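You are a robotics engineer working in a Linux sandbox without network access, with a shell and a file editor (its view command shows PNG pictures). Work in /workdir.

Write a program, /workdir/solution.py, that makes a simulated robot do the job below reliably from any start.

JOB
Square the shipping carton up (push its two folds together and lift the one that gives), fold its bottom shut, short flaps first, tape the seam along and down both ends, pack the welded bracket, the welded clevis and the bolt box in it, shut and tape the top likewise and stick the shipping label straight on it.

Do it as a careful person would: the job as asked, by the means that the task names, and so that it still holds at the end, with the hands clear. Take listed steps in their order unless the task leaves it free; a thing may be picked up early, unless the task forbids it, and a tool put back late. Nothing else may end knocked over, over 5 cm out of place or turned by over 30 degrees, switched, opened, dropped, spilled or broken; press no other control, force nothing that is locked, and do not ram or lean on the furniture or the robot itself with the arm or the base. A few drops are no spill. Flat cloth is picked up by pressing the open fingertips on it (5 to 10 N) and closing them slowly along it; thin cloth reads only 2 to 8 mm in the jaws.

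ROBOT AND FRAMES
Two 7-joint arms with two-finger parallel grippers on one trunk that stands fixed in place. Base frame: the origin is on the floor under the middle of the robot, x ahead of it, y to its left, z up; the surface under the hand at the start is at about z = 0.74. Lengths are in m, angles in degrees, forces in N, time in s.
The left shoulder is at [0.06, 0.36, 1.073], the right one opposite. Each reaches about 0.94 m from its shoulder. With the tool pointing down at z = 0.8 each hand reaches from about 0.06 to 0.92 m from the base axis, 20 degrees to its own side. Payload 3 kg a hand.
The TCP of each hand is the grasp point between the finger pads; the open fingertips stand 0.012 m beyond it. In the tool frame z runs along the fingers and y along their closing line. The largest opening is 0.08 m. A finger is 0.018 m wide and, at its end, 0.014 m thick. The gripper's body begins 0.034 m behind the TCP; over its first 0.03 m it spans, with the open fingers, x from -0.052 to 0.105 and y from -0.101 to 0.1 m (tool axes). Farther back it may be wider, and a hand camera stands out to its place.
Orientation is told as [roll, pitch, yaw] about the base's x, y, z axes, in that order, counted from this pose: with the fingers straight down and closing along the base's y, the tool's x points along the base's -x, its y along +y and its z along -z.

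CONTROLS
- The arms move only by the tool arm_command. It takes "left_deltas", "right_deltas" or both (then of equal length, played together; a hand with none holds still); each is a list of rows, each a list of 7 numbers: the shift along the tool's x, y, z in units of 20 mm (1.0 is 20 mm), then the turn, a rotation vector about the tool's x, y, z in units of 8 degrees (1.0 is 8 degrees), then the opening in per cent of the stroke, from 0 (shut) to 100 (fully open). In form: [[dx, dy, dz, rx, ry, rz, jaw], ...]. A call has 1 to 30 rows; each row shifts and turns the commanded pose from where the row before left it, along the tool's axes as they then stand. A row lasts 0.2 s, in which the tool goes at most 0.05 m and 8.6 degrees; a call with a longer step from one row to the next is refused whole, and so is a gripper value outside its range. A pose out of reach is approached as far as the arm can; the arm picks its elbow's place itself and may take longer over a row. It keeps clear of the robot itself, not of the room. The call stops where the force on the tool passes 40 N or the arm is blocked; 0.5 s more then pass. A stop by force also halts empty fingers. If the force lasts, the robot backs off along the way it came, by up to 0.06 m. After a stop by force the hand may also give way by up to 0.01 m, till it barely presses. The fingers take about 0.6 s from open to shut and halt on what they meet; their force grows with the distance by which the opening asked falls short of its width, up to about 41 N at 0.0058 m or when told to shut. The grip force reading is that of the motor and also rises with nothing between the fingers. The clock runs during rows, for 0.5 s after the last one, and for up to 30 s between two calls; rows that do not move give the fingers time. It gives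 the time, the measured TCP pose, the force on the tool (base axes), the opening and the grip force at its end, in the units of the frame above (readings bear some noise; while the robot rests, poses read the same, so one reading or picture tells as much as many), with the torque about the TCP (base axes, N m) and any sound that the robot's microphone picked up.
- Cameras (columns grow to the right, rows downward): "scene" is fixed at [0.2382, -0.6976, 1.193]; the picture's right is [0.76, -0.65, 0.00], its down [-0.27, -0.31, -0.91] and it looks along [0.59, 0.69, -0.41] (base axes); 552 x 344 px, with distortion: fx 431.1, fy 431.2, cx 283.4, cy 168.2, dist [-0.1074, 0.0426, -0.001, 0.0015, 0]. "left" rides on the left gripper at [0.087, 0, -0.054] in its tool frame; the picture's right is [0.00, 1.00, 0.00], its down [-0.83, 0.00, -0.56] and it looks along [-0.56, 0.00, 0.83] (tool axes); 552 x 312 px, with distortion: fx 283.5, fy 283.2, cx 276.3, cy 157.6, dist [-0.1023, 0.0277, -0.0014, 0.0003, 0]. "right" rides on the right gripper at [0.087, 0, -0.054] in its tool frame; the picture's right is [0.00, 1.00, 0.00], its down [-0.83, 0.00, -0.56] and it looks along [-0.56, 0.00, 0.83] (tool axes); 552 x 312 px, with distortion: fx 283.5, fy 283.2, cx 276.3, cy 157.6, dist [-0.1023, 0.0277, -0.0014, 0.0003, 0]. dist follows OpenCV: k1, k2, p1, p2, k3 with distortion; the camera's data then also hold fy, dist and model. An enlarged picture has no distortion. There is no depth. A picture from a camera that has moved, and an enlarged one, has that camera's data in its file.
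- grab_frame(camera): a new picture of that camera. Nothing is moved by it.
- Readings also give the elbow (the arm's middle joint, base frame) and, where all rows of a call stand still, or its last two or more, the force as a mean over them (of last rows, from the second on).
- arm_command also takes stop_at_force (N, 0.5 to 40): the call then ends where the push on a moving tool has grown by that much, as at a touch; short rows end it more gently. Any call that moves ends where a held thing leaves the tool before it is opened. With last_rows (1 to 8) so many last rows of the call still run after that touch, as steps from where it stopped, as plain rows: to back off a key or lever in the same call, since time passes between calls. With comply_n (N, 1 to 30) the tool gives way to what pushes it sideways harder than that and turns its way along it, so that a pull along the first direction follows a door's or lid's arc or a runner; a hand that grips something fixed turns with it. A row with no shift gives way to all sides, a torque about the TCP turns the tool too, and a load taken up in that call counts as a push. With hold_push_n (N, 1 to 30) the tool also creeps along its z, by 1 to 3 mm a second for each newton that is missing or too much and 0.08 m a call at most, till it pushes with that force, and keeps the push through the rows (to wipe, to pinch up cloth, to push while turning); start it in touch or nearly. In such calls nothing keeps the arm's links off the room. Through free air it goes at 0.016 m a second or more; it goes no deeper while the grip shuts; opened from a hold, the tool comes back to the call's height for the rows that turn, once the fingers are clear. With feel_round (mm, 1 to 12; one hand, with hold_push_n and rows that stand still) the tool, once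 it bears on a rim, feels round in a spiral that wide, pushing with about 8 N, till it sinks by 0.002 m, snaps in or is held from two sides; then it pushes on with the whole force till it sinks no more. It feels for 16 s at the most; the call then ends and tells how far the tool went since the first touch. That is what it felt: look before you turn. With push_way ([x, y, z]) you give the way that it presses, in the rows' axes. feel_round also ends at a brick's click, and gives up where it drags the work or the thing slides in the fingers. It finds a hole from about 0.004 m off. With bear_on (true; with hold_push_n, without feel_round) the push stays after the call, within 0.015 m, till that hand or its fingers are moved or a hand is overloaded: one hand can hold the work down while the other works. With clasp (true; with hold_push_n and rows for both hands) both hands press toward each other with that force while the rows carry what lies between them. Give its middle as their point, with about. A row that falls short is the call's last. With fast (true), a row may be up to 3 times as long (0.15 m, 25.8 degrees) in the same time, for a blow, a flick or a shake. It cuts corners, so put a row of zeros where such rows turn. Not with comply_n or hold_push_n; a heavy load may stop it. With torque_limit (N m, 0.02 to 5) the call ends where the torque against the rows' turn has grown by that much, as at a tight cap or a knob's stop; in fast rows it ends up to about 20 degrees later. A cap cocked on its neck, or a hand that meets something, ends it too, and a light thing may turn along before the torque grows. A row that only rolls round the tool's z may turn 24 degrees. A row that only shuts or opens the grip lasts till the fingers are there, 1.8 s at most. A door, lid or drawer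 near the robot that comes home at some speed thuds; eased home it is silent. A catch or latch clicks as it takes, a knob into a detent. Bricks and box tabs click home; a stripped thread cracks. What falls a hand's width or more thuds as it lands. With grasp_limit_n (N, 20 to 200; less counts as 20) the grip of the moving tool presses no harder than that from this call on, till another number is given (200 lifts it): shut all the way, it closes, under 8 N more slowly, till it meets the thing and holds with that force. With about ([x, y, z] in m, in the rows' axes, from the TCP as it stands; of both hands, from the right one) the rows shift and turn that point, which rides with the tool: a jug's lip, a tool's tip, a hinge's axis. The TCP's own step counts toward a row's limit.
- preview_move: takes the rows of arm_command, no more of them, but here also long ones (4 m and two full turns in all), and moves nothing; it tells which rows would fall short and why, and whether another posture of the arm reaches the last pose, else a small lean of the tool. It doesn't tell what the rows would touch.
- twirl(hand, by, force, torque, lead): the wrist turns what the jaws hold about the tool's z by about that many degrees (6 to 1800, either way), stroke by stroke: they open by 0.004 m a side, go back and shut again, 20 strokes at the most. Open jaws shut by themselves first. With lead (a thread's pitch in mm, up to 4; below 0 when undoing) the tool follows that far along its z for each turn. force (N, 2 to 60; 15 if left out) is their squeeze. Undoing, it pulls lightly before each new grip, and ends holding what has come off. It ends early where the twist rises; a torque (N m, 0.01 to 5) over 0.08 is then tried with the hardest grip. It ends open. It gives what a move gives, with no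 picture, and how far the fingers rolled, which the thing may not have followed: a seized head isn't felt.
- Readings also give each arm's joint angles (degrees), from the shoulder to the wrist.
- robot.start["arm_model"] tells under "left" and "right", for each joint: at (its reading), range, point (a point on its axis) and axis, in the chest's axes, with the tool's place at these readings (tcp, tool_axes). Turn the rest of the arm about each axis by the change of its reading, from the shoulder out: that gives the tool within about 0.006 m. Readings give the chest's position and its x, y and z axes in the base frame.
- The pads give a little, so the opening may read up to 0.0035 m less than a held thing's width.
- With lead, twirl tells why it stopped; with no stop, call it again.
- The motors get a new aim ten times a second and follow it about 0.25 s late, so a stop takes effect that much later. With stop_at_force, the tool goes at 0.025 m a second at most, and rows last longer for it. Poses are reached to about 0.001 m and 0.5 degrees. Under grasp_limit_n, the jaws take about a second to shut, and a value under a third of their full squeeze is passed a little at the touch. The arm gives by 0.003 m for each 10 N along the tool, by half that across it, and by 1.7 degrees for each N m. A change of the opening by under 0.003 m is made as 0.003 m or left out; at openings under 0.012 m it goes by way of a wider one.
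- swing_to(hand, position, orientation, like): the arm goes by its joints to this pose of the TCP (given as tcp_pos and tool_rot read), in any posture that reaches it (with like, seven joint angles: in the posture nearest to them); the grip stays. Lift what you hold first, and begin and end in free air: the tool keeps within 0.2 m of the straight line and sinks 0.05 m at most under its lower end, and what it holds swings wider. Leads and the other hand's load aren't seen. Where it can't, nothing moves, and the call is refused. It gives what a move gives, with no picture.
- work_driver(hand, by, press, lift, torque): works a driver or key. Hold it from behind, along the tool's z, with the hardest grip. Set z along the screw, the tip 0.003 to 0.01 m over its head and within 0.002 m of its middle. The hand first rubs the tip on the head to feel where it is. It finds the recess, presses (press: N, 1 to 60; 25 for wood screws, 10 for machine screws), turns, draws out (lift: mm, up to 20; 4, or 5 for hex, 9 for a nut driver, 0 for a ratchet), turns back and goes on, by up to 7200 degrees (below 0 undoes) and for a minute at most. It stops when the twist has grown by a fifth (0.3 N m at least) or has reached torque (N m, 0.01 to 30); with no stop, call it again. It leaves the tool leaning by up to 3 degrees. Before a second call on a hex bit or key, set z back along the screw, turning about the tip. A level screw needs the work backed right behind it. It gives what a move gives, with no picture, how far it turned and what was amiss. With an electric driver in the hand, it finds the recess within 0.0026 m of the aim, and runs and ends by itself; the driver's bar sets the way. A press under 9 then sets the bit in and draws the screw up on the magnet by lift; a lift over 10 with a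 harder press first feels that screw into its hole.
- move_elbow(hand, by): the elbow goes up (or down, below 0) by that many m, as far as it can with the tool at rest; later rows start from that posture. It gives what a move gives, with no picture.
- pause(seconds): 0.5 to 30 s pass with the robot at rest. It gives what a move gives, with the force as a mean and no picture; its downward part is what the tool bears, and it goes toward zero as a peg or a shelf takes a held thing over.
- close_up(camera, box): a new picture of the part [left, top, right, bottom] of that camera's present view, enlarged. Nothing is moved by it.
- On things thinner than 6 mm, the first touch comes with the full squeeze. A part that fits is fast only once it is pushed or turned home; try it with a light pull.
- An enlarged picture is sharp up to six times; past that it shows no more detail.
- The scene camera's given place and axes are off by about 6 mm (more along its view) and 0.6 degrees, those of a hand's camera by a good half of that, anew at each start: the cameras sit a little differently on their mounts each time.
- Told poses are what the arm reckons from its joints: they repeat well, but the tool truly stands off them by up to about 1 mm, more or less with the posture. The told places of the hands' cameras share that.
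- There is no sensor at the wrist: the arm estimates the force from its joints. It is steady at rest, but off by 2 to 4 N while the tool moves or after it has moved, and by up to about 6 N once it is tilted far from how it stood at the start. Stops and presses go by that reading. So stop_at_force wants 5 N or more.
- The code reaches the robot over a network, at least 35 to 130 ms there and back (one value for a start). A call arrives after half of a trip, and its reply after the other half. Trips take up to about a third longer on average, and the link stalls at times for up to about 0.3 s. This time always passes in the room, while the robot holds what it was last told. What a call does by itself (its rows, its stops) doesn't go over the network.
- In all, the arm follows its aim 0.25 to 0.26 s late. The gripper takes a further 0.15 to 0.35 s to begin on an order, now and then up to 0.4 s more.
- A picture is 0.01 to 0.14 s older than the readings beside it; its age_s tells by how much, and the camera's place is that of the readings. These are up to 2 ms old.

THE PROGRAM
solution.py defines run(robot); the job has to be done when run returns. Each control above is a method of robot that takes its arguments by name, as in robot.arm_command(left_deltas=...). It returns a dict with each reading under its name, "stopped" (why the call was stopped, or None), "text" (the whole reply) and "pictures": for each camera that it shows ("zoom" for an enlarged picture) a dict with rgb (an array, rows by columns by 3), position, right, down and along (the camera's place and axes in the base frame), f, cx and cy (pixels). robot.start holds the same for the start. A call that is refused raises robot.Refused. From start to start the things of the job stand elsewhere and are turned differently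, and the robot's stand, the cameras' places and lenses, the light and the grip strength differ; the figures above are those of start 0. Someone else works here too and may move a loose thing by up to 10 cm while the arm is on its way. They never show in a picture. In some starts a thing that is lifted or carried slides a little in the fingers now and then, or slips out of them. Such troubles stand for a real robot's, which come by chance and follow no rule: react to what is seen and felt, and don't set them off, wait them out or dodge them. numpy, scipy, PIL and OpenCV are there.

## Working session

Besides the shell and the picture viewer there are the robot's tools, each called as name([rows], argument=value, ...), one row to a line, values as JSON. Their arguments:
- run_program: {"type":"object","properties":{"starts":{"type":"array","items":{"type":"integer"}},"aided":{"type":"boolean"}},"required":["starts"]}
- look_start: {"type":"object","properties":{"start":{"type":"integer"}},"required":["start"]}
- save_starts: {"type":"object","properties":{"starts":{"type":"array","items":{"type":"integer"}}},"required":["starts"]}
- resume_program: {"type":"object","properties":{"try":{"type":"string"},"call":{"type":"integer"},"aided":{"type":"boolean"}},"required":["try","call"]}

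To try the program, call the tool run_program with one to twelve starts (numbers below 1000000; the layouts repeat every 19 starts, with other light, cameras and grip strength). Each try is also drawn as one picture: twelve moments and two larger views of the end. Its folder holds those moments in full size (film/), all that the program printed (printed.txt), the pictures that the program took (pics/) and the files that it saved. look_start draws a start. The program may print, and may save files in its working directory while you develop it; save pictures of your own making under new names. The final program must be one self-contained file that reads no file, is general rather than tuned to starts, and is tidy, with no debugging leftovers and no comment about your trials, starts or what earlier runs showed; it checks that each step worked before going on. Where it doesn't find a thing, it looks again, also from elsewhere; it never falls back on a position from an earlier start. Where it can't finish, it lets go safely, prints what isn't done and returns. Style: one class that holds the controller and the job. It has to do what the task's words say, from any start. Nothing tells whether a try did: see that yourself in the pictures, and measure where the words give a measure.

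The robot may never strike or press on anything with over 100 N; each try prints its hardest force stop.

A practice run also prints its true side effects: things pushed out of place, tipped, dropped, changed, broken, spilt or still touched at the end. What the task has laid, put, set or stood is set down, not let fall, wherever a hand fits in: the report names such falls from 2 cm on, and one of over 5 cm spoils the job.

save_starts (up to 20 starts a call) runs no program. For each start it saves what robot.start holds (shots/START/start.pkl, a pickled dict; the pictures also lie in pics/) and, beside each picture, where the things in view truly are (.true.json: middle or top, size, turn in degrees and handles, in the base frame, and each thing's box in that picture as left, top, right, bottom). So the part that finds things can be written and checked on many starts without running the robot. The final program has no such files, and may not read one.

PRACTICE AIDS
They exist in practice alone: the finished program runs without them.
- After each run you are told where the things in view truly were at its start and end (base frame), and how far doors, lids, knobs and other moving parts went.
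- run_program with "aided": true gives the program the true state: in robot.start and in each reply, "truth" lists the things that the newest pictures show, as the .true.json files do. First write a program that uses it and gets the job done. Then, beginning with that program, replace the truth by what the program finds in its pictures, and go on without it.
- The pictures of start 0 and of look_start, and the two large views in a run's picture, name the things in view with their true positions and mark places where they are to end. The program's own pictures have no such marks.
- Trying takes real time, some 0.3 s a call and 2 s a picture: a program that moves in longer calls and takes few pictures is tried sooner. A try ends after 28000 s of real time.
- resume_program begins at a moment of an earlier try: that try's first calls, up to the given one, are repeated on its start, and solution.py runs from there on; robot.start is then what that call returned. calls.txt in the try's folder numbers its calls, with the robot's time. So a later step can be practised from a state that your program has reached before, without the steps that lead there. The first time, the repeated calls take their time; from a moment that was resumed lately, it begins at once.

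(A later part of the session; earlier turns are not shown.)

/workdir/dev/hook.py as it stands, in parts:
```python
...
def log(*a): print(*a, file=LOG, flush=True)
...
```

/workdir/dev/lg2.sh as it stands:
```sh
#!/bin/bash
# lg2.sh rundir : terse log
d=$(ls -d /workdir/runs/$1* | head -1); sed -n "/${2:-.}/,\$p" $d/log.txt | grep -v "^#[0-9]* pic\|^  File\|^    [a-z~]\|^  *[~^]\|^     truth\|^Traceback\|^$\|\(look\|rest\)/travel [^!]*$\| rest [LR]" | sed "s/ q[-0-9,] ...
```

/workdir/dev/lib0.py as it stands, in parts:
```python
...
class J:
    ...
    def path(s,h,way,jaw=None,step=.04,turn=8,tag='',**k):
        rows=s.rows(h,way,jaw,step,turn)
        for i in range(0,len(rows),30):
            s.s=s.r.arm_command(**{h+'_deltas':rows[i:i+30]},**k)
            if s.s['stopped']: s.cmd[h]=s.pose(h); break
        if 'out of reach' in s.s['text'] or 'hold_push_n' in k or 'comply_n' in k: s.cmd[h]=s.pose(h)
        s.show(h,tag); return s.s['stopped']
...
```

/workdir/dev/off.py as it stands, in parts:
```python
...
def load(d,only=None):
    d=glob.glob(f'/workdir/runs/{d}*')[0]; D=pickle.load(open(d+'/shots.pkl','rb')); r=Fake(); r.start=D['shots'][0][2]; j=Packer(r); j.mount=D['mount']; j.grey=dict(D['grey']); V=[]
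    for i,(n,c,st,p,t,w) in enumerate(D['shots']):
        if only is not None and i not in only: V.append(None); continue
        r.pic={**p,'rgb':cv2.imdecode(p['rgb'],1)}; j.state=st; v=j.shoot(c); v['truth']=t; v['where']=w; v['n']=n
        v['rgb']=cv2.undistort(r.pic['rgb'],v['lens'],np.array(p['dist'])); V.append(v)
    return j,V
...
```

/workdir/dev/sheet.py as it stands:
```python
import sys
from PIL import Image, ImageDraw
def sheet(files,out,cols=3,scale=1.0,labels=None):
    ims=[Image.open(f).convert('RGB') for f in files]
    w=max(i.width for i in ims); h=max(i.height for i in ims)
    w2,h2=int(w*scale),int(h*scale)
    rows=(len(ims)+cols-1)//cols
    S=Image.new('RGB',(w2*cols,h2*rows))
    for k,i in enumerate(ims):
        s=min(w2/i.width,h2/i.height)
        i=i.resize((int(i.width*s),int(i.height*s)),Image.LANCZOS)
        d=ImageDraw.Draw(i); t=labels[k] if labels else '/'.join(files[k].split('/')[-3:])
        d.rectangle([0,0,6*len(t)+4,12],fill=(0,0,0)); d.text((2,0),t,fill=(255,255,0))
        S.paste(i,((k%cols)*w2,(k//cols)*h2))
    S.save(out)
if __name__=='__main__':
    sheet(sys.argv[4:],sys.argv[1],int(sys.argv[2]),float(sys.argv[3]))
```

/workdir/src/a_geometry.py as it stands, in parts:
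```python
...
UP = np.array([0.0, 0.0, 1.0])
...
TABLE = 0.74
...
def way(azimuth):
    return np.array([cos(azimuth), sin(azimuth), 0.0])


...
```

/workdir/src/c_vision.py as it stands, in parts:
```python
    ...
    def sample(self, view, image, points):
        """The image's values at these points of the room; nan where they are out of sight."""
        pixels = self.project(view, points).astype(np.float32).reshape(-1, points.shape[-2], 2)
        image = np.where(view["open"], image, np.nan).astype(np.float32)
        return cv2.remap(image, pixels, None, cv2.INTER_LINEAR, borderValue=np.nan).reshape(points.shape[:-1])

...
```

```bash
cd /workdir; diff <(sed -n '/def put_in/,/def packed/p' /tmp/src_before_c11/f_job.py) <(sed -n '/def put_in/,/def packed/p' src/f_job.py); cat src/e_parts.py
```

```text
3c3
<         self.find_standing(0, -75)
---
>         self.find_standing((0, -75))
17,20c17,18
<         self.travel({"right": (self.at(0, 0.14, 0.1), pose[1])}, 0.943, step=0.035)
<         self.go("right", (self.at(0, y, 0.1), pose[1]), raised(pose, 0.12), step=0.035)
<         self.go("right", raised(pose, 0.03), step=0.02)
<         self.go("right", pose, step=0.004)
---
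>         self.travel({"right": (self.at(x / 2, 0.18, 0.085), pose[1])}, 0.928, step=0.035)
>         self.go("right", (self.at(x, 0.04, 0.06), pose[1]), *[raised(pose, height) for height in (0.03, 0.02, 0.013, 0.008, 0.004, 0)])
    # ------------------------------------------------------------------ handling the parts

    def clearance(self, points, but):
        """How far the points keep from the bounding boxes of all things but one."""
        gap = 1.0
        for name, place in self.places.items():
            if name != but:
                local = (points - [place[0], place[1], TABLE]) @ turn(UP, place[2])
                for solid in BOUNDS.get(name) or CARTON_BOUNDS[self.level]:
                    gap = min(gap, np.maximum(solid.min(axis=0) - local, local - solid.max(axis=0)).max(axis=1).min())
        return gap

    def opening(self, name):
        return 0.04 if name == "gun" else 0.08 if name in self.tipped else PARTS[name][0] + 0.026

    def room(self, side, pose, name):
        """The clearance of a hand that is opened for the named part, at that pose and on its way there."""
        if not self.reaches(side, pose, 0.004):
            return -1.0
        points = hand_points(pose, self.opening(name))
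        return min(points[:, 2].min() - TABLE, *(self.clearance(points + UP * height, name) for height in (0, 0.04, 0.08)))

    def grasps(self, name, place, packing):
        """Poses that hold a part across its width, the plainest first; for packing, those from which it hangs low enough."""
        _, deep, shallow = PARTS[name]
        if name in self.tipped:
            ways = [(0, 0.772, 0, askew, 0) for askew in (0, 15, -15, 90)]
        elif not packing:
            slide = 0.006 if name == "clevis" else 0.02
            ways = [(lean, height, aside, askew, cant) for askew, cant in ((0, 0), (12, 0), (-12, 0), (0, 9), (0, -9))
                    for aside in (0, slide, -slide) for lean in (0, 20, -20, 35)
                    for height in (deep, shallow - (abs(lean) + abs(cant)) / 3000)]
        else:
            ways = [(30, 0.778, 0.025, 0, 0), (-30, 0.778, -0.025, 0, 0)] if name == "bolt box" else [(0, shallow, 0, 0, 0)]
        return [(np.array([*place[:2], height]) + way(azimuth) * aside, turn(way(azimuth), cant) @ hand(azimuth + askew, lean))
                for lean, height, aside, askew, cant in ways for azimuth in 180 + wrap(place[2], 180) + np.array([0, 180])]

    def best_grasp(self, side, name, place, packing):
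        """The first grasp with ample room, else the one with the most; None if there is no room."""
        best, most = None, 0.0015
        for pose in self.grasps(name, place, packing):
            gap = self.room(side, pose, name)
            if gap > most:
                best, most = pose, gap
            if gap > 0.009:
                break
        return best

    def pick(self, side, name, packing):
        """Takes a part up after a last look from close above it; gives the grasp, or None if there is none now."""
        for _ in range(5):
            pose = self.best_grasp(side, name, self.places[name], packing)
            if pose is None:
                return None
            self.jaw[side] = 100
            self.travel({side: raised(pose, 0.11)}, 0.98)
            before, tipped, place = self.places[name], name in self.tipped, self.spot([self.shoot(side)], name)
            self.places[name] = self.find(name, side) if place is None else place
            if place is None or np.hypot(*(place - before)[:2]) > 0.012 or tipped != (name in self.tipped):
                continue
            spin = turn(UP, np.clip(wrap(place[2] - before[2], 180), -15, 15))
            pose = spin @ (pose[0] - [*before[:2], 0]) + [*place[:2], 0], spin @ pose[1]
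            self.go(side, raised(pose, 0.06), jaw=self.opening(name) / 0.0008)
            if not self.go(side, pose, stop_at_force=12):
                width = self.grip(side, 0)
                if width > 0.003 if tipped else abs(width - PARTS[name][0] + 0.001) < 0.004:
                    self.carried = side, name, pose
                    self.shift(side, UP * 0.03, step=0.01)
                    return pose
            self.grip(side, self.opening(name) / 0.0008)
            self.shift(side, UP * 0.1)
        raise RuntimeError(f"the {name} can't be gripped")

    def carry_height(self, name, start, end):
        """The least height of the TCP at which the hand and the part in it pass over all things between two poses."""
        bulk = np.vstack([disc(0, 0, 0.055, [TABLE - start[0][2]]), *(hand_points((0, pose[1]), 0.04)[::5] for pose in (start, end))])
        points = (np.linspace(start[0], end[0], 12)[:, None] + bulk).reshape(-1, 3)
        return start[0][2] + next((lift for lift in (0.03, 0.06, 0.1) if self.clearance(points + UP * lift, name) > 0.012), 0.19)

    def free_spot(self, side, name, grasp, least_y):
        """A roomy place left of least_y where this hand can put the part, best one that the right hand can pack it from."""
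        place, choices = self.places[name], []
        spin = turn(UP, wrap(200 - bearing(grasp[1][:, 0])))
        heading = wrap(place[2] + bearing(spin[:, 0]), 180)
        for x in np.arange(self.front_edge + 0.045, 0.86, 0.025):
            for y in np.arange(least_y, self.left_edge - 0.04, 0.02):
                pose = spin @ (grasp[0] - [*place[:2], 0]) + [x, y, 0], spin @ grasp[1]
                if self.reaches(side, pose, 0.015):
                    space = self.clearance(np.array([[x, y, TABLE]]), name)
                    handy = any(self.reaches("right", each, 0.015) for each in self.grasps(name, (x, y, heading), True))
                    bonus = handy * (0.05 if self.level == ON_BOTTOM else 0.012)
                    choices.append((min(space, 0.075) + bonus + 0.002 * y - 0.002 * x, pose, (x, y, heading)))
        for _, pose, spot in sorted(choices, key=lambda choice: -choice[0]):
            if self.room(side, pose, name) > 0.003 and (self.level != ON_BOTTOM or self.best_grasp("right", name, spot, True)):
                return pose, np.array(spot)
        return None

    def relay(self, name, least_y):
        """Moves a part to a free spot left of least_y."""
        for side in SIGN:
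            grasp = self.best_grasp(side, name, self.places[name], False)
            if grasp is None or self.free_spot(side, name, grasp, least_y) is None:
                continue
            self.rest(OTHER[side])
            grasp = self.pick(side, name, False)
            if grasp is not None:
                pose, spot = self.free_spot(side, name, grasp, least_y) or (grasp, self.places[name])
                self.travel({side: raised(pose, 0.03)}, self.carry_height(name, grasp, pose), step=0.035)
                self.places[name] = spot
                self.set_down(pose)
                return
        raise RuntimeError(f"no hand can move the {name}")

    def clear_parts(self, least_y):
        """Moves the parts that are in the way of the work on the carton, as far as a hand gets at them."""
        def clear(place):
            return place[0] > 0.79 or place[1] > least_y - (0.06 if place[0] > self.front_edge + 0.15 else 0.01)

        for name in sorted(PARTS, key=lambda name: -self.places[name][1]):
            if not clear(self.places[name]):
                with suppress(RuntimeError):
                    self.repeat(lambda: self.relay(name, least_y), lambda: clear(self.find(name, "left")))
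```

```bash
cd /workdir; cat src/a_geometry.py
```

```text
"""Makes up a shipping carton, packs it, seals it and labels it, with two arms and their hand cameras.

A pose is (position, rotation matrix) of a TCP in the base frame; lengths are in m, angles in degrees.
Things are found by fitting the outline of a few convex solids to a colour in the pictures.
"""
from contextlib import suppress
from itertools import takewhile

import cv2
import numpy as np
from scipy.spatial.transform import Rotation

UP = np.array([0.0, 0.0, 1.0])
SIGN = {"left": 1, "right": -1}
OTHER = {"left": "right", "right": "left"}
TOOL_DOWN = np.diag([-1.0, 1.0, -1.0])
CAMERA_PLACE = np.array([0.087, 0.0, -0.054])
CAMERA_TILT = 34.0
TABLE = 0.74

# The carton: hinge lines, board, and the height of its middle on open flaps and on its shut bottom.
LENGTH, WIDTH, FLAP, BOARD = 0.22, 0.15, 0.075, 0.0035
SHORT_HINGE, LONG_HINGE = 0.047, 0.051
ON_FLAPS, ON_BOTTOM = TABLE + 0.126, TABLE + 0.052

# The tape gun: the middle of its roll and where it is gripped (its own frame), the lean at which the handle's tail bears
# on the hand, so that the head can't sag, and the roller and the blade from the grip (toward the tail, toward the roll).
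GUN_ROLL = np.array([0.0365, 0.0095, 0.029])
GUN_GRIP, GUN_LEAN = np.array([-0.042, -0.017, 0.029]), 19
ROLLER, BLADE, ROLLER_RADIUS = np.array([-0.184, -0.0335]), np.array([-0.1735, -0.0085]), 0.012

# The label is three stiff panels long; the feeder's place is that of the label's middle on it.
PANEL, LABEL_HEIGHT = 0.038, 0.075

# The parts: the width that is gripped, and the TCP's height for a deep grip and for one by the very top.
PARTS = {"bracket": (0.006, 0.768, 0.783), "clevis": (0.027, 0.768, 0.784), "bolt box": (0.045, 0.762, 0.777)}

# Colours as (log red/green, log blue/green) against the table's grey.
TINTS = {"card": (0.17, -0.25), "tape": (0.45, -0.72), "gun": (0.8, 0.0),
         "bracket": (-0.42, 0.52), "clevis": (0.16, -0.95), "bolt box": (-0.42, -0.28)}


def cos(degrees):
    return np.cos(np.radians(degrees))


def sin(degrees):
    return np.sin(np.radians(degrees))


def way(azimuth):
    return np.array([cos(azimuth), sin(azimuth), 0.0])


def bearing(vector):
    return np.degrees(np.arctan2(vector[1], vector[0]))


def wrap(angle, period=360.0):
    return (angle + period / 2) % period - period / 2


def turn(axis, degrees):
    return Rotation.from_rotvec(axis * np.radians(degrees)).as_matrix()


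def axes(x, z):
    return np.column_stack([x, np.cross(z, x), z])


def hand(azimuth, lean=0.0):
    """Fingers down with the camera toward azimuth; the wrist then leans toward the camera's side."""
    return turn(way(azimuth + 90), lean) @ axes(way(azimuth), -UP)


def touch(rotation, point, normal, finger=0, half_opening=0.04):
    """The pose whose fingertips (or the one finger +1 or -1) just meet a face with this outward normal."""
    x, y, _ = np.tanh(8 * rotation.T @ normal)
    tip = [-0.009 * x, finger * (half_opening + 0.007) - abs(finger) * 0.007 * y, 0.012]
    return point - rotation @ tip, rotation


def shifted(pose, vector):
    return pose[0] + vector, pose[1]


def raised(pose, height):
    return shifted(pose, UP * height)


def clasp(centre, azimuth, gap, roll, lean):
    """Both hands' poses with their fingertips gap to either side of centre, rolled about the line between them."""
    return [touch(turn(way(azimuth), roll) @ hand(azimuth + (0 if sign * lean > 0 else 180), lean),
                  centre + sign * gap * way(azimuth), sign * way(azimuth)) for sign in SIGN.values()]


def on_flap(hinge, outward, angle, radius, gap):
    """A point gap off the outer face of a flap that is turned inward by angle, and that face's normal."""
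    normal = outward * cos(angle) + UP * sin(angle)
    return hinge + radius * (UP * cos(angle) - outward * sin(angle)) + normal * (BOARD / 2 + gap), normal


def pinch(hinge, heading, pitch, short):
    """Fingers that close in an upright plane, pitched down, with their tips short of a label's first hinge."""
    along = way(heading) * cos(pitch) - UP * sin(pitch)
    return hinge - (short + 0.012) * along, axes(way(heading + 90), along)


def viewpoint(target, azimuth, tilt, distance):
    """The pose whose camera looks at target from that side, tilted that far from straight above."""
    rotation = hand(azimuth, tilt - CAMERA_TILT)
    return target + distance * (way(azimuth) * sin(tilt) + UP * cos(tilt)) - rotation @ CAMERA_PLACE, rotation


def block(xs, ys, zs):
    return np.array([(x, y, z) for x in xs for y in ys for z in zs], float)


def disc(x, y, radius, zs):
    return np.array([(x + radius * cos(a), y + radius * sin(a), z) for a in range(0, 360, 20) for z in zs])


def placed(solids, place, height=TABLE):
    """The solids put at place = (x, y, heading, ...)."""
    rotation = turn(UP, place[2])
    return [solid @ rotation.T + [place[0], place[1], height] for solid in solids]


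def carton_shape(shear, flaps, lower):
    """Walls and flaps about the carton's middle; flaps (far, left, near, right) and lower are turned inward."""
    end, side = way(0) * LENGTH / 2, way(shear) * WIDTH / 2
    corners = [end - side, end + side, side - end, -end - side, end - side]
    solids = []
    for k, (a, b) in enumerate(zip(corners, corners[1:])):
        length, hinge = np.linalg.norm(b - a), (SHORT_HINGE, LONG_HINGE)[k % 2]
        along = (b - a) / length
        out = np.cross(along, UP)
        solids.append(a + block((0, length), (0, BOARD), (-hinge, hinge)) @ [along, out, UP])
        flap = block((0.003, length - 0.003), (-BOARD / 2, BOARD / 2), (0, FLAP))
        for up, angle in ((UP, flaps[k]), (-UP, lower)):
            frame = [along, out * cos(angle) + up * sin(angle), up * cos(angle) - out * sin(angle)]
            solids.append(a + up * hinge + out * BOARD / 2 + flap @ frame)
    return solids


def lying_carton(place):
    """The carton on a long wall; place is (x, y, heading, shear), and a shear of 2 degrees is flat."""
    solids = [solid @ turn(way(0), 90).T for solid in carton_shape(place[3], (0, 0, 0, 0), 0)]
    return placed(solids, place, TABLE + BOARD + WIDTH / 2 * sin(place[3]))


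def lug(ys):
    outline = [(-0.022, 0.0045), (0.022, 0.0045)] + [(0.0137 * cos(a), 0.027 + 0.0137 * sin(a)) for a in range(20, 161, 35)]
    return np.array([(x, y, z) for x, z in outline for y in ys])


SHAPES = {
    "bracket": [block((-0.04, 0.04), (-0.025, 0.025), (0, 0.006)), block((-0.04, 0.04), (-0.003, 0.003), (0, 0.038))],
    "clevis": [block((-0.033, 0.033), (-0.024, 0.024), (0, 0.0045)), lug((-0.0135, -0.008)), lug((0.008, 0.0135))],
    "bolt box": [block((-0.035, 0.035), (-0.0225, 0.0225), (0, 0.032))],
    "gun": [np.vstack([block((-0.1515, -0.024), (-0.0272, -0.0072), (0.015, 0.0425)),
                       block((-0.1515, -0.024), (-0.0247, -0.0097), (0.0125, 0.045))]),
            disc(0.0365, 0.0095, 0.0363, (0.053, 0.055))],
    "feeder": [block((-0.0237, 0.084), (-0.0587, 0.0587), (0, 0.0715))],
    "label": [block((-1.5 * PANEL, 1.5 * PANEL), (-PANEL, PANEL), (0, 0.0003))],
}

# Boxes round the things, and round the carton: lying, on its flaps, and on its bottom with the long flaps spread.
BOUNDS = {**SHAPES, "feeder": [*SHAPES["feeder"], block((-1.5 * PANEL, 0), (-PANEL, PANEL), (0.07, LABEL_HEIGHT + 0.002))],
          "gun": [SHAPES["gun"][0], disc(0.0365, 0.0095, 0.05, (0, 0.058)), block((0.08, 0.154), (-0.063, -0.01), (0, 0.058))]}
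CARTON_BOUNDS = {None: [block((-0.187, 0.187), (-0.127, 0.127), (0, 0.012))],
                 ON_FLAPS: [block((-0.116, 0.116), (-0.081, 0.081), (0, 0.254))],
                 ON_BOTTOM: [block((-0.116, 0.116), (-0.081, 0.081), (0, 0.18)), block((-0.11, 0.11), (-0.153, 0.153), (0, 0.125))]}


def hand_shape(opening):
    """Two fingers, body, camera, the box opposite the camera, and wrist, in the tool frame."""
    half = opening / 2
    fingers = [np.vstack([block((-0.009, 0.009), (s * half, s * (half + 0.014)), [0.012]),
                          block((-0.011, 0.011), (s * half, s * (half + 0.028)), [-0.034])]) for s in (1, -1)]
    return fingers + [block((-0.022, 0.022), (-0.101, 0.101), (-0.105, -0.034)),
                      block((0.07, 0.105), (-0.014, 0.014), (-0.072, -0.036)),
                      block((-0.052, -0.02), (-0.022, 0.022), (-0.08, -0.042)),
                      disc(0, 0, 0.055, (-0.26, -0.105))]


def hand_points(pose, opening):
    """Points all over the hand at this pose."""
    shares = np.linspace(0, 1, 9)[:, None, None, None]
    points = [(shares * solid[:, None] + (1 - shares) * solid).reshape(-1, 3) for solid in hand_shape(opening)[:5]]
    return np.vstack(points) @ pose[1].T + pose[0]
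```

```bash
cd /workdir; for s in 215 217 219 221; do echo "## $s"; W=150 dev/lg2.sh 092_start$s "==== step 5" | grep "repeat/put_in\|put_in/grip\|pick/grip" | head -16; done; W=170 dev/lg2.sh 092_start222 | head -40
```

```text
## 215
#267 541 pick/grip L 670,167,768 F1,-1,3 w5.9g22
#281 565 pick/grip R 573,91,783 F-0,1,2 w5.9g21
#305 606 pick/grip R 572,91,783 F-0,0,2 w5.9g21
#308 613 repeat/put_in R 722,-247,811 F-2,1,6 w5.9g21
#309 615 put_in/grip R 722,-247,811 F-2,-0,2 w15.7
#310 616 repeat/put_in R 721,-247,976 F-1,-1,1 w15.7
#324 645 pick/grip R 572,208,783 F0,0,1 w27.6g21
#327 653 repeat/put_in R 711,-310,811 F-3,-2,10 w27.6g21
#328 654 put_in/grip R 711,-309,811 F-1,0,2 w37.8
#329 656 repeat/put_in R 710,-309,976 F-0,1,-0 w37.8
#343 683 pick/grip L 815,179,769 F1,0,1 w44.8g21
#358 715 pick/grip R 553,281,777 F-2,0,2 w44.8g21
#361 725 repeat/put_in R 627,-266,808 F-2,2,7 w44.8g21
#362 727 put_in/grip R 626,-265,809 F-1,2,4 w54.2
#363 728 repeat/put_in R 626,-268,975 F-1,-0,0 w54.6
## 217
#209 407 pick/grip L 774,328,768 F0,-2,0 w5.9g32
#223 433 pick/grip R 571,170,783 F0,1,-0 w5.7g33
#226 440 repeat/put_in R 721,-167,810 F-0,1,3 w5.7g32
#227 442 put_in/grip R 722,-167,810 F0,0,0 w15.8
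#228 443 repeat/put_in R 720,-168,976 F2,1,-0 w15.8
#241 469 pick/grip L 571,396,767 F1,-1,1 w27.9g32
#256 496 pick/grip R 571,171,783 F0,1,-1 w27.7g32
#259 504 repeat/put_in R 710,-229,810 F-1,-1,4 w27.7g32
#260 505 put_in/grip R 710,-229,810 F0,3,0 w37.6
#261 507 repeat/put_in R 709,-229,977 F1,0,-1 w37.8
#276 538 pick/grip R 546,266,776 F-0,-1,-1 w44.4g32
#279 547 repeat/put_in R 625,-185,808 F0,3,2 w44.4g32
#280 549 put_in/grip R 624,-184,809 F-0,2,1 w54.3
#281 551 repeat/put_in R 625,-185,977 F0,-0,0 w54.6
## 219
#218 424 pick/grip L 579,353,769 F-0,-1,4 w5.9g22
#232 450 pick/grip R 578,67,783 F1,-1,0 w5.7g22
#235 457 repeat/put_in R 724,-231,810 F-2,0,5 w5.7g22
#236 458 put_in/grip R 724,-231,811 F0,-1,2 w15.9
#237 460 repeat/put_in R 724,-231,975 F1,-0,-3 w15.9
#251 488 pick/grip R 578,192,784 F1,-2,0 w27.8g22
#254 496 repeat/put_in R 713,-293,810 F1,-2,6 w27.8g22
#255 498 put_in/grip R 713,-293,811 F2,0,0 w37.5
#256 499 repeat/put_in R 713,-292,976 F0,-1,-1 w37.8
#270 527 pick/grip L 810,175,773 F-1,-1,1 w45.6g22
#284 552 pick/grip R 552,274,776 F-2,0,-1 w44.8g22
#287 562 repeat/put_in R 627,-249,808 F-2,1,6 w44.8g22
#288 564 put_in/grip R 627,-248,809 F-1,1,1 w54.3
#289 566 repeat/put_in R 629,-250,975 F-1,-1,-2 w54.8
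## 221
#213 431 pick/grip R 627,100,783 F2,-2,1 w5.9g34
#216 438 repeat/put_in R 724,-250,810 F-2,-1,6 w5.9g34
#217 440 put_in/grip R 725,-250,810 F1,-2,2 w15.8
#218 441 repeat/put_in R 724,-250,977 F-0,-2,0 w15.8
#231 465 pick/grip L 716,169,769 F0,-1,2 w28.1g34
#245 490 pick/grip R 625,147,783 F1,-2,4 w27.7g34
#248 498 repeat/put_in R 714,-312,810 F0,-2,8 w27.7g34
#249 499 put_in/grip R 714,-312,811 F2,-1,3 w37.6
#250 501 repeat/put_in R 713,-311,975 F1,-2,1 w37.6
#264 531 pick/grip R 598,264,776 F1,-2,1 w44.6g34
#267 540 repeat/put_in R 628,-268,808 F-1,-1,7 w44.6g34
#268 542 put_in/grip R 628,-267,809 F-1,-0,3 w54.1
#269 544 repeat/put_in R 629,-269,976 F2,-2,1 w54.5
==== step 0 look round after call 0 {} 0.5 0.62
 >> spot gun [ 0.7501 -0.5287 6.5936] match 0.90 truth ([0.749, -0.529, 0.769], 6.0, 0)
 >> spot feeder [ 0.7786 0.0537 29.6267] match 0.60 truth ([0.8, 0.067, 0.777], -60.0, 0)
 >> spot bracket [ 0.623 0.0307 17.1254] match 0.87 truth ([0.622, 0.031, 0.759], -163.0, 0)
 >> spot clevis [ 0.6084 0.2651 123.106 ] match 1.00 truth ([0.607, 0.264, 0.759], 123.0, 0)
 >> spot bolt box [ 0.5948 0.1609 80.7056] match 1.00 truth ([0.594, 0.161, 0.756], 81.0, 0)
==== step 1 square the carton up after call 6 {'carton': [0.748, -0.267, -61.745, 1.997], 'gun': [0.75, -0.529, 6.594], 'feeder': [0.779, 0.054, 29.627], 'bracket': [0.62
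#8 18 pick/travel L 624,31,878 F0,-1,1 w80.1
 >> spot bracket [ 0.6227 0.0308 16.6877] match 0.92 truth ([0.622, 0.031, 0.759], -163.0, 0)
#10 20 relay/pick L 623,31,828 F0,0,1 w31.5
#11 23 relay/pick L 623,30,768 F-1,0,0 w31.5
#12 24 pick/grip L 623,30,768 F-0,-0,0 w5.9g23
#13 25 relay/pick L 623,30,797 F-0,1,-5 w5.9g23
#14 29 relay/travel L 573,468,798 F1,-1,-2 w5.9g23
#15 30 relay/set_down L 573,468,780 F0,2,-2 w5.9g23
#16 31 relay/set_down L 574,468,767 F-1,1,-3 w5.9g23
#17 32 set_down/grip L 574,468,767 F-0,0,-2 w31.8 !! heard: thud
#18 34 relay/set_down L 572,468,866 F2,0,-3 w31.8
 >> spot bracket None match 0.27 truth ([0.573, 0.468, 0.019], -160.0, 0)
 >> spot bracket [ 0.6077 0.4472 76.8887] match 0.37 truth ([0.573, 0.468, 0.019], -160.0, 0)
 >> spot bracket None match 0.33 truth ([0.573, 0.468, 0.019], -160.0, 0)
 >> spot bracket [ 0.61 0.4442 80.9511] match 0.37 truth ([0.573, 0.468, 0.019], -160.0, 0)
 >> spot bracket None match 0.30 truth ([0.573, 0.468, 0.019], -160.0, 0)
 >> spot bracket [ 0.6108 0.4445 81.3226] match 0.38 truth ([0.573, 0.468, 0.019], -160.0, 0)
 >> find_lying () [ 0.7484 -0.2675 -61.7313 2.0554] match 0.91
#38 66 lay_out/travel R 748,-266,780 F-1,2,2 w80.1
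#39 67 square_up/lay_out R 749,-267,765 F-3,-1,14 w79.8
#40 72 square_up/lay_out R 596,-240,764 F4,0,12 w80.1
#41 73 square_up/lay_out R 592,-240,809 F-1,2,0 w80.1
 >> find_lying () [ 0.5995 -0.2456 -89.2651 3.0982] match 0.99
#51 92 open_tube/travel L 590,-46,804 F-1,0,1 w43.7 R 594,-448,814 F-0,1,1 w44.1
#52 94 repeat/open_tube L 590,-46,754 F1,-2,1 w43.7 R 594,-448,763 F-1,2,0 w44.1
#53 95 repeat/open_tube L 589,-52,753 F0,0,-0 w43.7 R 594,-442,763 F-0,-0,0 w44.1
#54 96 repeat/open_tube L 590,-61,754 F-1,1,-2 w43.7 R 594,-433,767 F-1,-0,0 w44.1
#55 98 repeat/open_tube L 589,-69,754 F-0,1,-3 w43.7 R 593,-424,778 F-1,2,-1 w44.1
#56 99 repeat/open_tube L 590,-76,753 F1,0,-1 w43.7 R 594,-414,787 F-1,1,0 w44.1
#57 101 repeat/open_tube L 590,-83,754 F1,1,-1 w43.7 R 594,-403,795 F-1,0,0 w44.1
#58 102 repeat/open_tube L 590,-89,754 F1,-1,-2 w43.7 R 593,-390,805 F0,1,2 w44.1
#59 104 repeat/open_tube L 590,-91,753 F2,0,-2 w43.7 R 593,-379,813 F-1,1,0 w44.1
#60 105 repeat/open_tube L 590,-93,754 F2,1,-2 w43.7 R 593,-366,819 F0,0,1 w44.1
```

```bash
cd /workdir; grep -h "==== step 1" runs/092*/log.txt | sed 's/.*} //' | tr '\n' ';'; echo; cat src/d_find.py; ls runs/092_start222/pics | head -8
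```

```text
0.53 0.4999999999999999;0.5780000000000001 0.4879999999999999;0.53 0.3019999999999997;0.528 0.35199999999999976;0.53 0.3999999999999998;0.526 0.44999999999999984;0.53 0.34399999999999975;0.532 0.3959999999999998;0.53 0.3899999999999998;0.5820000000000001 0.34399999999999975;0.528 0.5219999999999999;0.532 0.3959999999999998;
    # ------------------------------------------------------------------ finding

    def scan(self):
        """Views of the whole work top, a pair at a time."""
        for left, right, azimuth in ((0.12, -0.4, 180), (-0.02, -0.62, 160), (0.3, -0.15, 200), (0.12, -0.4, 130)):
            yield self.look(left=((0.72, left), azimuth, 22, 0.45), right=((0.72, right), 360 - azimuth, 22, 0.45))

    def find(self, name, side):
        """Looks for a thing where it was last seen, and then everywhere; notes its place."""
        if name != "gun":
            self.rest(OTHER[side])
        for _ in range(3):
            if name in self.places:
                x, y, heading = self.places[name]
                wish = {"gun": ((x - 0.02, y, TABLE + 0.03), 260 + wrap(heading, 180), 20, 0.26 if self.gun_home is None else 0.42),
                        "feeder": ((x, y, TABLE + 0.07), 180 + heading, 35, 0.25)}.get(name, ((x, y), 180, 20, 0.28))
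                place = self.spot(self.look(**{side: wish}), name)
                if place is not None:
                    self.places[name] = place
                    if np.hypot(place[0] - x, place[1] - y) < 0.03:
                        return place
                    continue
            self.places[name] = self.find_anywhere(name, lambda views: self.spot(views, name))
        raise RuntimeError(f"the {name} can't be made out")

    def find_anywhere(self, name, spot):
        for views in self.scan():
            place = spot(views)
            if place is not None:
                return place
        raise RuntimeError(f"the {name} isn't to be seen")

    def view_lying(self):
        x, y = self.places["carton"][:2]
        return self.look(left=((x, y + 0.13), 90, 35, 0.4), right=((x, y - 0.08), 290, 30, 0.38))

    def find_lying(self):
        """Notes the place and the shear of the carton while it lies on a long wall."""
        for _ in range(2):
            views = self.view_lying()
            x, y, heading, _ = self.places["carton"]
            guesses = [(x + dx, y + dy, heading, shear) for dx in (-0.06, 0, 0.06) for dy in (-0.06, 0, 0.06)
                       for shear in (2, 25, 50, 80)]
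            place, match = self.search(views, "card", lying_carton, [self.places["carton"], *guesses], (0.04, 0.04, 10, 15))
            if match > 0.6:
                self.places["carton"] = place
                return place
            self.places["carton"] = self.find_anywhere("carton", self.spot_flat)
        raise RuntimeError("the lying carton can't be made out")

    def standing_carton(self, values):
        """The upright carton; values are x, y, heading, shear and the upper flaps' angles (far, left, near, right)."""
        return placed(carton_shape(values[3], values[4:], 0 if self.level == ON_FLAPS else 90), values, self.level)

    def view_standing(self, slant, sides):
        return self.look(**{side: (self.at(0, 0, -0.03), 190 - 90 * SIGN[side] + slant, 45, 0.4) for side in sides})

    def find_standing(self, *stands, sides=SIGN):
        """Notes the place of the upright carton; stands are likely angles of its (short, long) flaps. Gives the flaps' angles."""
        x, y, heading = self.places["carton"][:3]
        guesses = [(x + dx, y + dy, heading + turned, 90, *stand, *stand) for stand in stands
                   for dx in (0, -0.05, 0.05) for dy in (0, -0.05, 0.05) for turned in (0, -20, 20)]
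        views = []
        for slant in (0, 35, -35):
            views += self.view_standing(slant, sides)
            values, match = self.search(views, "card", self.standing_carton, guesses, (0.03, 0.03, 10, 4, 15, 15, 15, 15))
            if match > 0.65 and len(views) > 1:
                self.places["carton"] = values[:4]
                return values[4:]
        raise RuntimeError("the upright carton can't be made out")

    def at(self, x, y, h=0.0):
        """The point x along the upright carton, y to its left and h over its long hinges."""
        east, north, heading = self.places["carton"][:3]
        return np.array([east, north, self.level + LONG_HINGE + h]) + way(heading) * x + way(heading + 90) * y

    @property
    def heading(self):
        return self.places["carton"][2]

    def survey(self):
        """Finds the work top's edges and all things, and learns from the flat carton how the cameras sit."""
        views = next(self.scan())
        self.front_edge = self.table_edge(views, way(0), np.arange(0.44, 0.62, 0.002), np.arange(-0.5, 0.25, 0.01))
        self.left_edge = -self.table_edge(views, way(-90), np.arange(-0.58, -0.15, 0.002), np.arange(0.58, 0.86, 0.01))
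        flat = self.spot_flat(views)
        self.places["carton"] = self.find_anywhere("carton", self.spot_flat) if flat is None else flat
        views += self.view_lying()
        values, match = self.fit(views, "card", lying_carton, self.places["carton"], (0.03, 0.03, 5, 0.05), calibrate=True)
        if match > 0.6:
            self.places["carton"], self.mount["left"], self.mount["right"] = values[:4], values[4:10], values[10:]
        for name in ("gun", "feeder", *PARTS):
            place = self.spot(views, name)
            if place is None:
                self.find(name, "right" if name == "gun" else "left")
            else:
                self.places[name] = place
        gun, feeder = (np.vstack(placed(BOUNDS[name], self.places[name]))[:, 1] for name in ("gun", "feeder"))
        self.midway = (gun.max() + feeder.min()) / 2

000_left.json
000_left.png
000_right.json
000_right.png
000_scene.json
000_scene.png
002_left.json
002_left.png
```

```bash
cd /workdir; sed -n '/def table_edge/,/^$/p' src/c_vision.py; python3 dev/sheet.py out/s.png 2 1 runs/092_start222/pics/002_left.png runs/092_start222/pics/000_left.png runs/092_start209/pics/002_left.png runs/092_start222/pics/000_scene.png; cat dev/off.py | head -40
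```

```text
    def table_edge(self, views, inward, offsets, stretch):
        """The offset along inward of the straight line, beside the given stretch, where the bright top begins."""
        lines = offsets[:, None, None] * inward + stretch[:, None] * np.abs(np.cross(UP, inward)) + UP * TABLE
        steps = np.hstack([np.log(self.sample(view, view["light"], lines + inward * 0.007)
                                  / self.sample(view, view["light"], lines - inward * 0.007)) for view in views])
        rise = np.clip(np.nan_to_num(steps), -0.25, 0.25).sum(axis=1) / (np.isfinite(steps).sum(axis=1) + 10)
        rise = np.convolve(rise, np.hanning(9), "same")
        return offsets[rise.argmax()]

"""offline replay of a run's pictures: j,V,S=load(dir)"""
import sys,pickle,time,glob; sys.path.insert(0,'/workdir/dev')
from PIL import Image
exec(''.join(open(f).read() for f in sorted(glob.glob('/workdir/src/[a-z]_*.py'))))
np.set_printoptions(precision=4,suppress=True,linewidth=200)
NAMES = {'bracket': 'welded bracket', 'clevis': 'welded clevis', 'bolt box': 'bolt box', 'feeder': 'label feeder', 'gun': 'red tape gun', 'label': 'shipping label'}
class Fake:
    def grab_frame(s,camera): return {'pictures':{camera:s.pic}}
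def load(d,only=None):
    d=glob.glob(f'/workdir/runs/{d}*')[0]; D=pickle.load(open(d+'/shots.pkl','rb')); r=Fake(); r.start=D['shots'][0][2]; j=Packer(r); j.mount=D['mount']; j.grey=dict(D['grey']); V=[]
    for i,(n,c,st,p,t,w) in enumerate(D['shots']):
        if only is not None and i not in only: V.append(None); continue
        r.pic={**p,'rgb':cv2.imdecode(p['rgb'],1)}; j.state=st; v=j.shoot(c); v['truth']=t; v['where']=w; v['n']=n
        v['rgb']=cv2.undistort(r.pic['rgb'],v['lens'],np.array(p['dist'])); V.append(v)
    return j,V
def overlay(j,v,groups=(),S=1.5,text='',mask=None):
    im=v['rgb'] if mask is None else np.dstack([(j.colour(v,mask)*255).astype(np.uint8)]*3)
    im=cv2.resize(im,None,fx=S,fy=S,interpolation=cv2.INTER_CUBIC)
    for sol in groups:
        px=j.project(v,np.vstack(sol)); w,n=j.silhouette(px,[len(s) for s in sol])
        for q in (w@px+.5)*S-.5:
            if abs(q).max()<5000: cv2.circle(im,(int(q[0]*8),int(q[1]*8)),6,(255,0,255),-1,cv2.LINE_AA,3)
    h=cv2.resize((~v['open']).astype(np.uint8),None,fx=S,fy=S)>0; im[h]=im[h]*.6
    cv2.putText(im,str(text),(4,14),0,.5,(255,255,0)); return im
def sheet(ims,cols=2):
    ims=list(ims)+[ims[0]*0]*(-len(ims)%cols); Image.fromarray(np.vstack([np.hstack(ims[i:i+cols]) for i in range(0,len(ims),cols)])).save('/workdir/out/a.png')
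def alltruth(V):
    T={}
    for v in V:
        if v: T.update(v['truth'])
    return T
def state(d,i):
    d=glob.glob(f'/workdir/runs/{d}*')[0]; j=Packer.__new__(Packer); j.__dict__.update(pickle.load(open(f'{d}/state{i}.pkl','rb'))['vars']); return j
```

View /workdir/out/s.png

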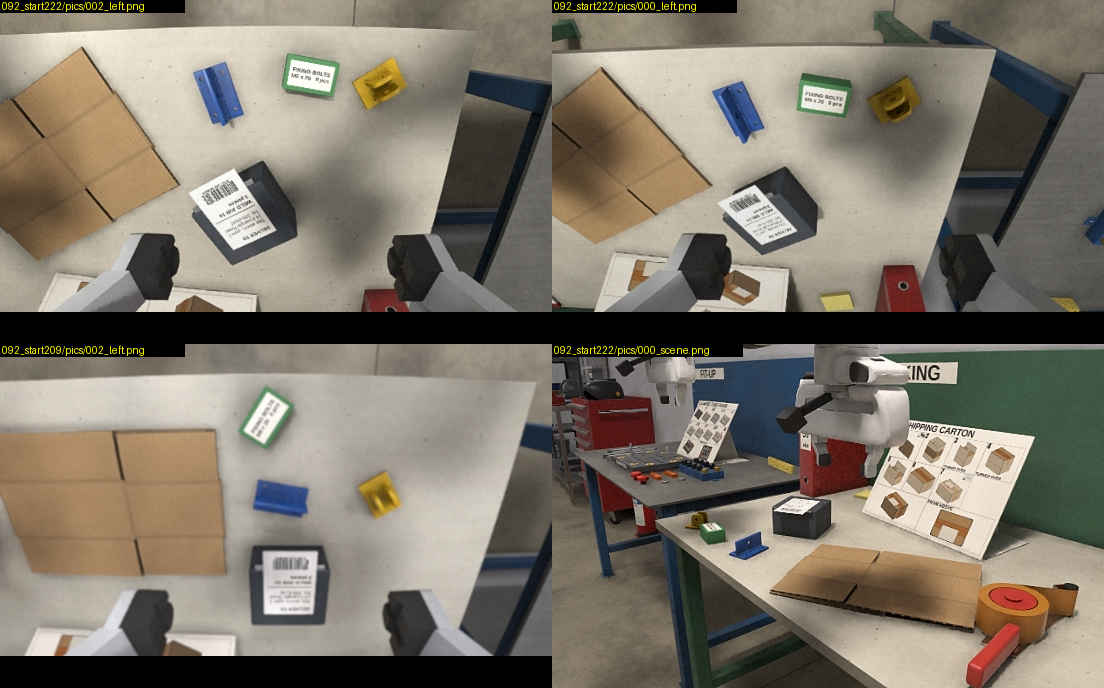

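```bash
cd /workdir; sed -n '/def shoot/,/^$/p;/def sample/,/^$/p' src/c_vision.py; cat > /tmp/e.py <<'EOF'
exec(open('/workdir/dev/off.py').read())
import os
seen=set()
for d in sorted(glob.glob('/workdir/runs/0[5-9]*')):
    s=int(d.split('start')[1])
    if s in seen or not os.path.exists(d+'/shots.pkl') or not os.path.exists(d+'/state0.pkl') : continue
    try: j,V=load(os.path.basename(d),only=(0,1))
    except Exception as e: continue
    if V[0]['n']>3: continue
    seen.add(s); views=V[:2]; out=[]
    for inward,offsets,stretch in ((way(0), np.arange(0.44, 0.62, 0.002), np.arange(-0.5, 0.25, 0.01)),(way(-90), np.arange(-0.58, -0.15, 0.002), np.arange(0.58, 0.86, 0.01))):
        lines = offsets[:, None, None] * inward + stretch[:, None] * np.abs(np.cross(UP, inward)) + UP * TABLE
        steps = np.hstack([np.log(j.sample(view, view["light"], lines + inward * 0.007)/ j.sample(view, view["light"], lines - inward * 0.007)) for view in views])
        rise = np.clip(np.nan_to_num(steps), -0.25, 0.25).sum(axis=1) / (np.isfinite(steps).sum(axis=1) + 10)
        rise = np.convolve(rise, np.hanning(9), "same")
        pk=[i for i in range(1,len(rise)-1) if rise[i]>=rise[i-1] and rise[i]>rise[i+1] and rise[i]>.15]
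        out.append(' '.join(f'{abs(offsets[i]):.3f}:{rise[i]:.2f}' for i in pk))
    print(s,s%19,' | '.join(out))
EOF
python3 /tmp/e.py
```

```text
    def shoot(self, side):
        """A new picture of that hand's camera: undistorted, as tint and light, with the hands masked out."""
        picture = self.robot.grab_frame(camera=side)["pictures"][side]
        lens = np.array([[picture["f"], 0, picture["cx"]], [0, picture.get("fy", picture["f"]), picture["cy"]], [0, 0, 1]])
        rgb = cv2.undistort(np.asarray(picture["rgb"], np.float32), lens, np.array(picture.get("dist", [0.0] * 5)))
        rgb = cv2.GaussianBlur(rgb, (0, 0), 0.8) + 4
        light = rgb[..., 1]
        tint = np.log(rgb[..., ::2] / light[..., None])
        if side not in self.grey:
            table = (light > np.median(light)) & (np.abs(tint - [0.03, -0.07]).max(axis=2) < 0.16)
            self.grey[side] = np.median(tint[table], axis=0), np.median(light[table])
        view = {"side": side, "lens": lens, "origin": np.array(picture["position"]),
                "axes": np.column_stack([picture["right"], picture["down"], picture["along"]]),
                "tint": tint - self.grey[side][0], "light": light / self.grey[side][1]}
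        hands = []
        for each in SIGN:
            position, rotation = self.pose(each)
            solids = hand_shape(self.state[each + "_width"])[:2 if each == side else None]
            hands += [solid @ rotation.T + position for solid in solids]
        view["open"] = cv2.dilate(self.paint(view, hands), np.ones((13, 13))) == 0
        return view

    def sample(self, view, image, points):
        """The image's values at these points of the room; nan where they are out of sight."""
        pixels = self.project(view, points).astype(np.float32).reshape(-1, points.shape[-2], 2)
        image = np.where(view["open"], image, np.nan).astype(np.float32)
        return cv2.remap(image, pixels, None, cv2.INTER_LINEAR, borderValue=np.nan).reshape(points.shape[:-1])

0 0 0.530:0.70 | 0.502:0.71 0.246:0.20 0.194:0.15
100 5 0.532:0.90 | 0.430:0.60 0.334:0.24 0.300:0.74
102 7 0.530:0.77 | 0.518:0.68 0.400:0.72 0.154:0.19
105 10 0.530:0.90 | 0.520:0.66 0.400:0.73
101 6 0.530:0.70 | 0.478:0.59 0.350:0.73
104 9 0.528:0.84 | 0.478:0.59 0.350:0.74
109 14 0.530:0.89 | 0.520:0.70 0.402:0.71 0.202:0.18
191 1 0.580:0.86 | 0.502:0.74
192 2 0.530:0.90 | 0.430:0.60 0.330:0.27 0.300:0.74
193 3 0.530:0.89 | 0.522:0.68 0.402:0.72
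194 4 0.530:0.84 | 0.518:0.68 0.400:0.73
197 7 0.530:0.90 | 0.522:0.69 0.402:0.71 0.156:0.35
202 12 0.582:0.88 | 0.478:0.47 0.350:0.72
203 13 0.530:0.89 | 0.522:0.69 0.402:0.70
207 17 0.530:0.78 | 0.478:0.64 0.352:0.74
209 0 0.530:0.88 | 0.498:0.74
210 1 0.580:0.85 | 0.498:0.74
214 5 0.530:0.86 | 0.430:0.59 0.300:0.74
215 6 0.528:0.71 | 0.476:0.63 0.352:0.74
216 7 0.530:0.82 | 0.518:0.69 0.398:0.74 0.154:0.20
217 8 0.530:0.90 | 0.566:0.49 0.452:0.73
218 9 0.532:0.78 | 0.476:0.58 0.348:0.71
219 10 0.532:0.90 | 0.522:0.69 0.400:0.72
220 11 0.530:0.84 | 0.522:0.70 0.400:0.73
221 12 0.580:0.89 | 0.472:0.53 0.348:0.72
222 13 0.530:0.86 | 0.520:0.67 0.402:0.65 0.194:0.16
223 14 0.530:0.89 | 0.520:0.69 0.400:0.69 0.202:0.20
```

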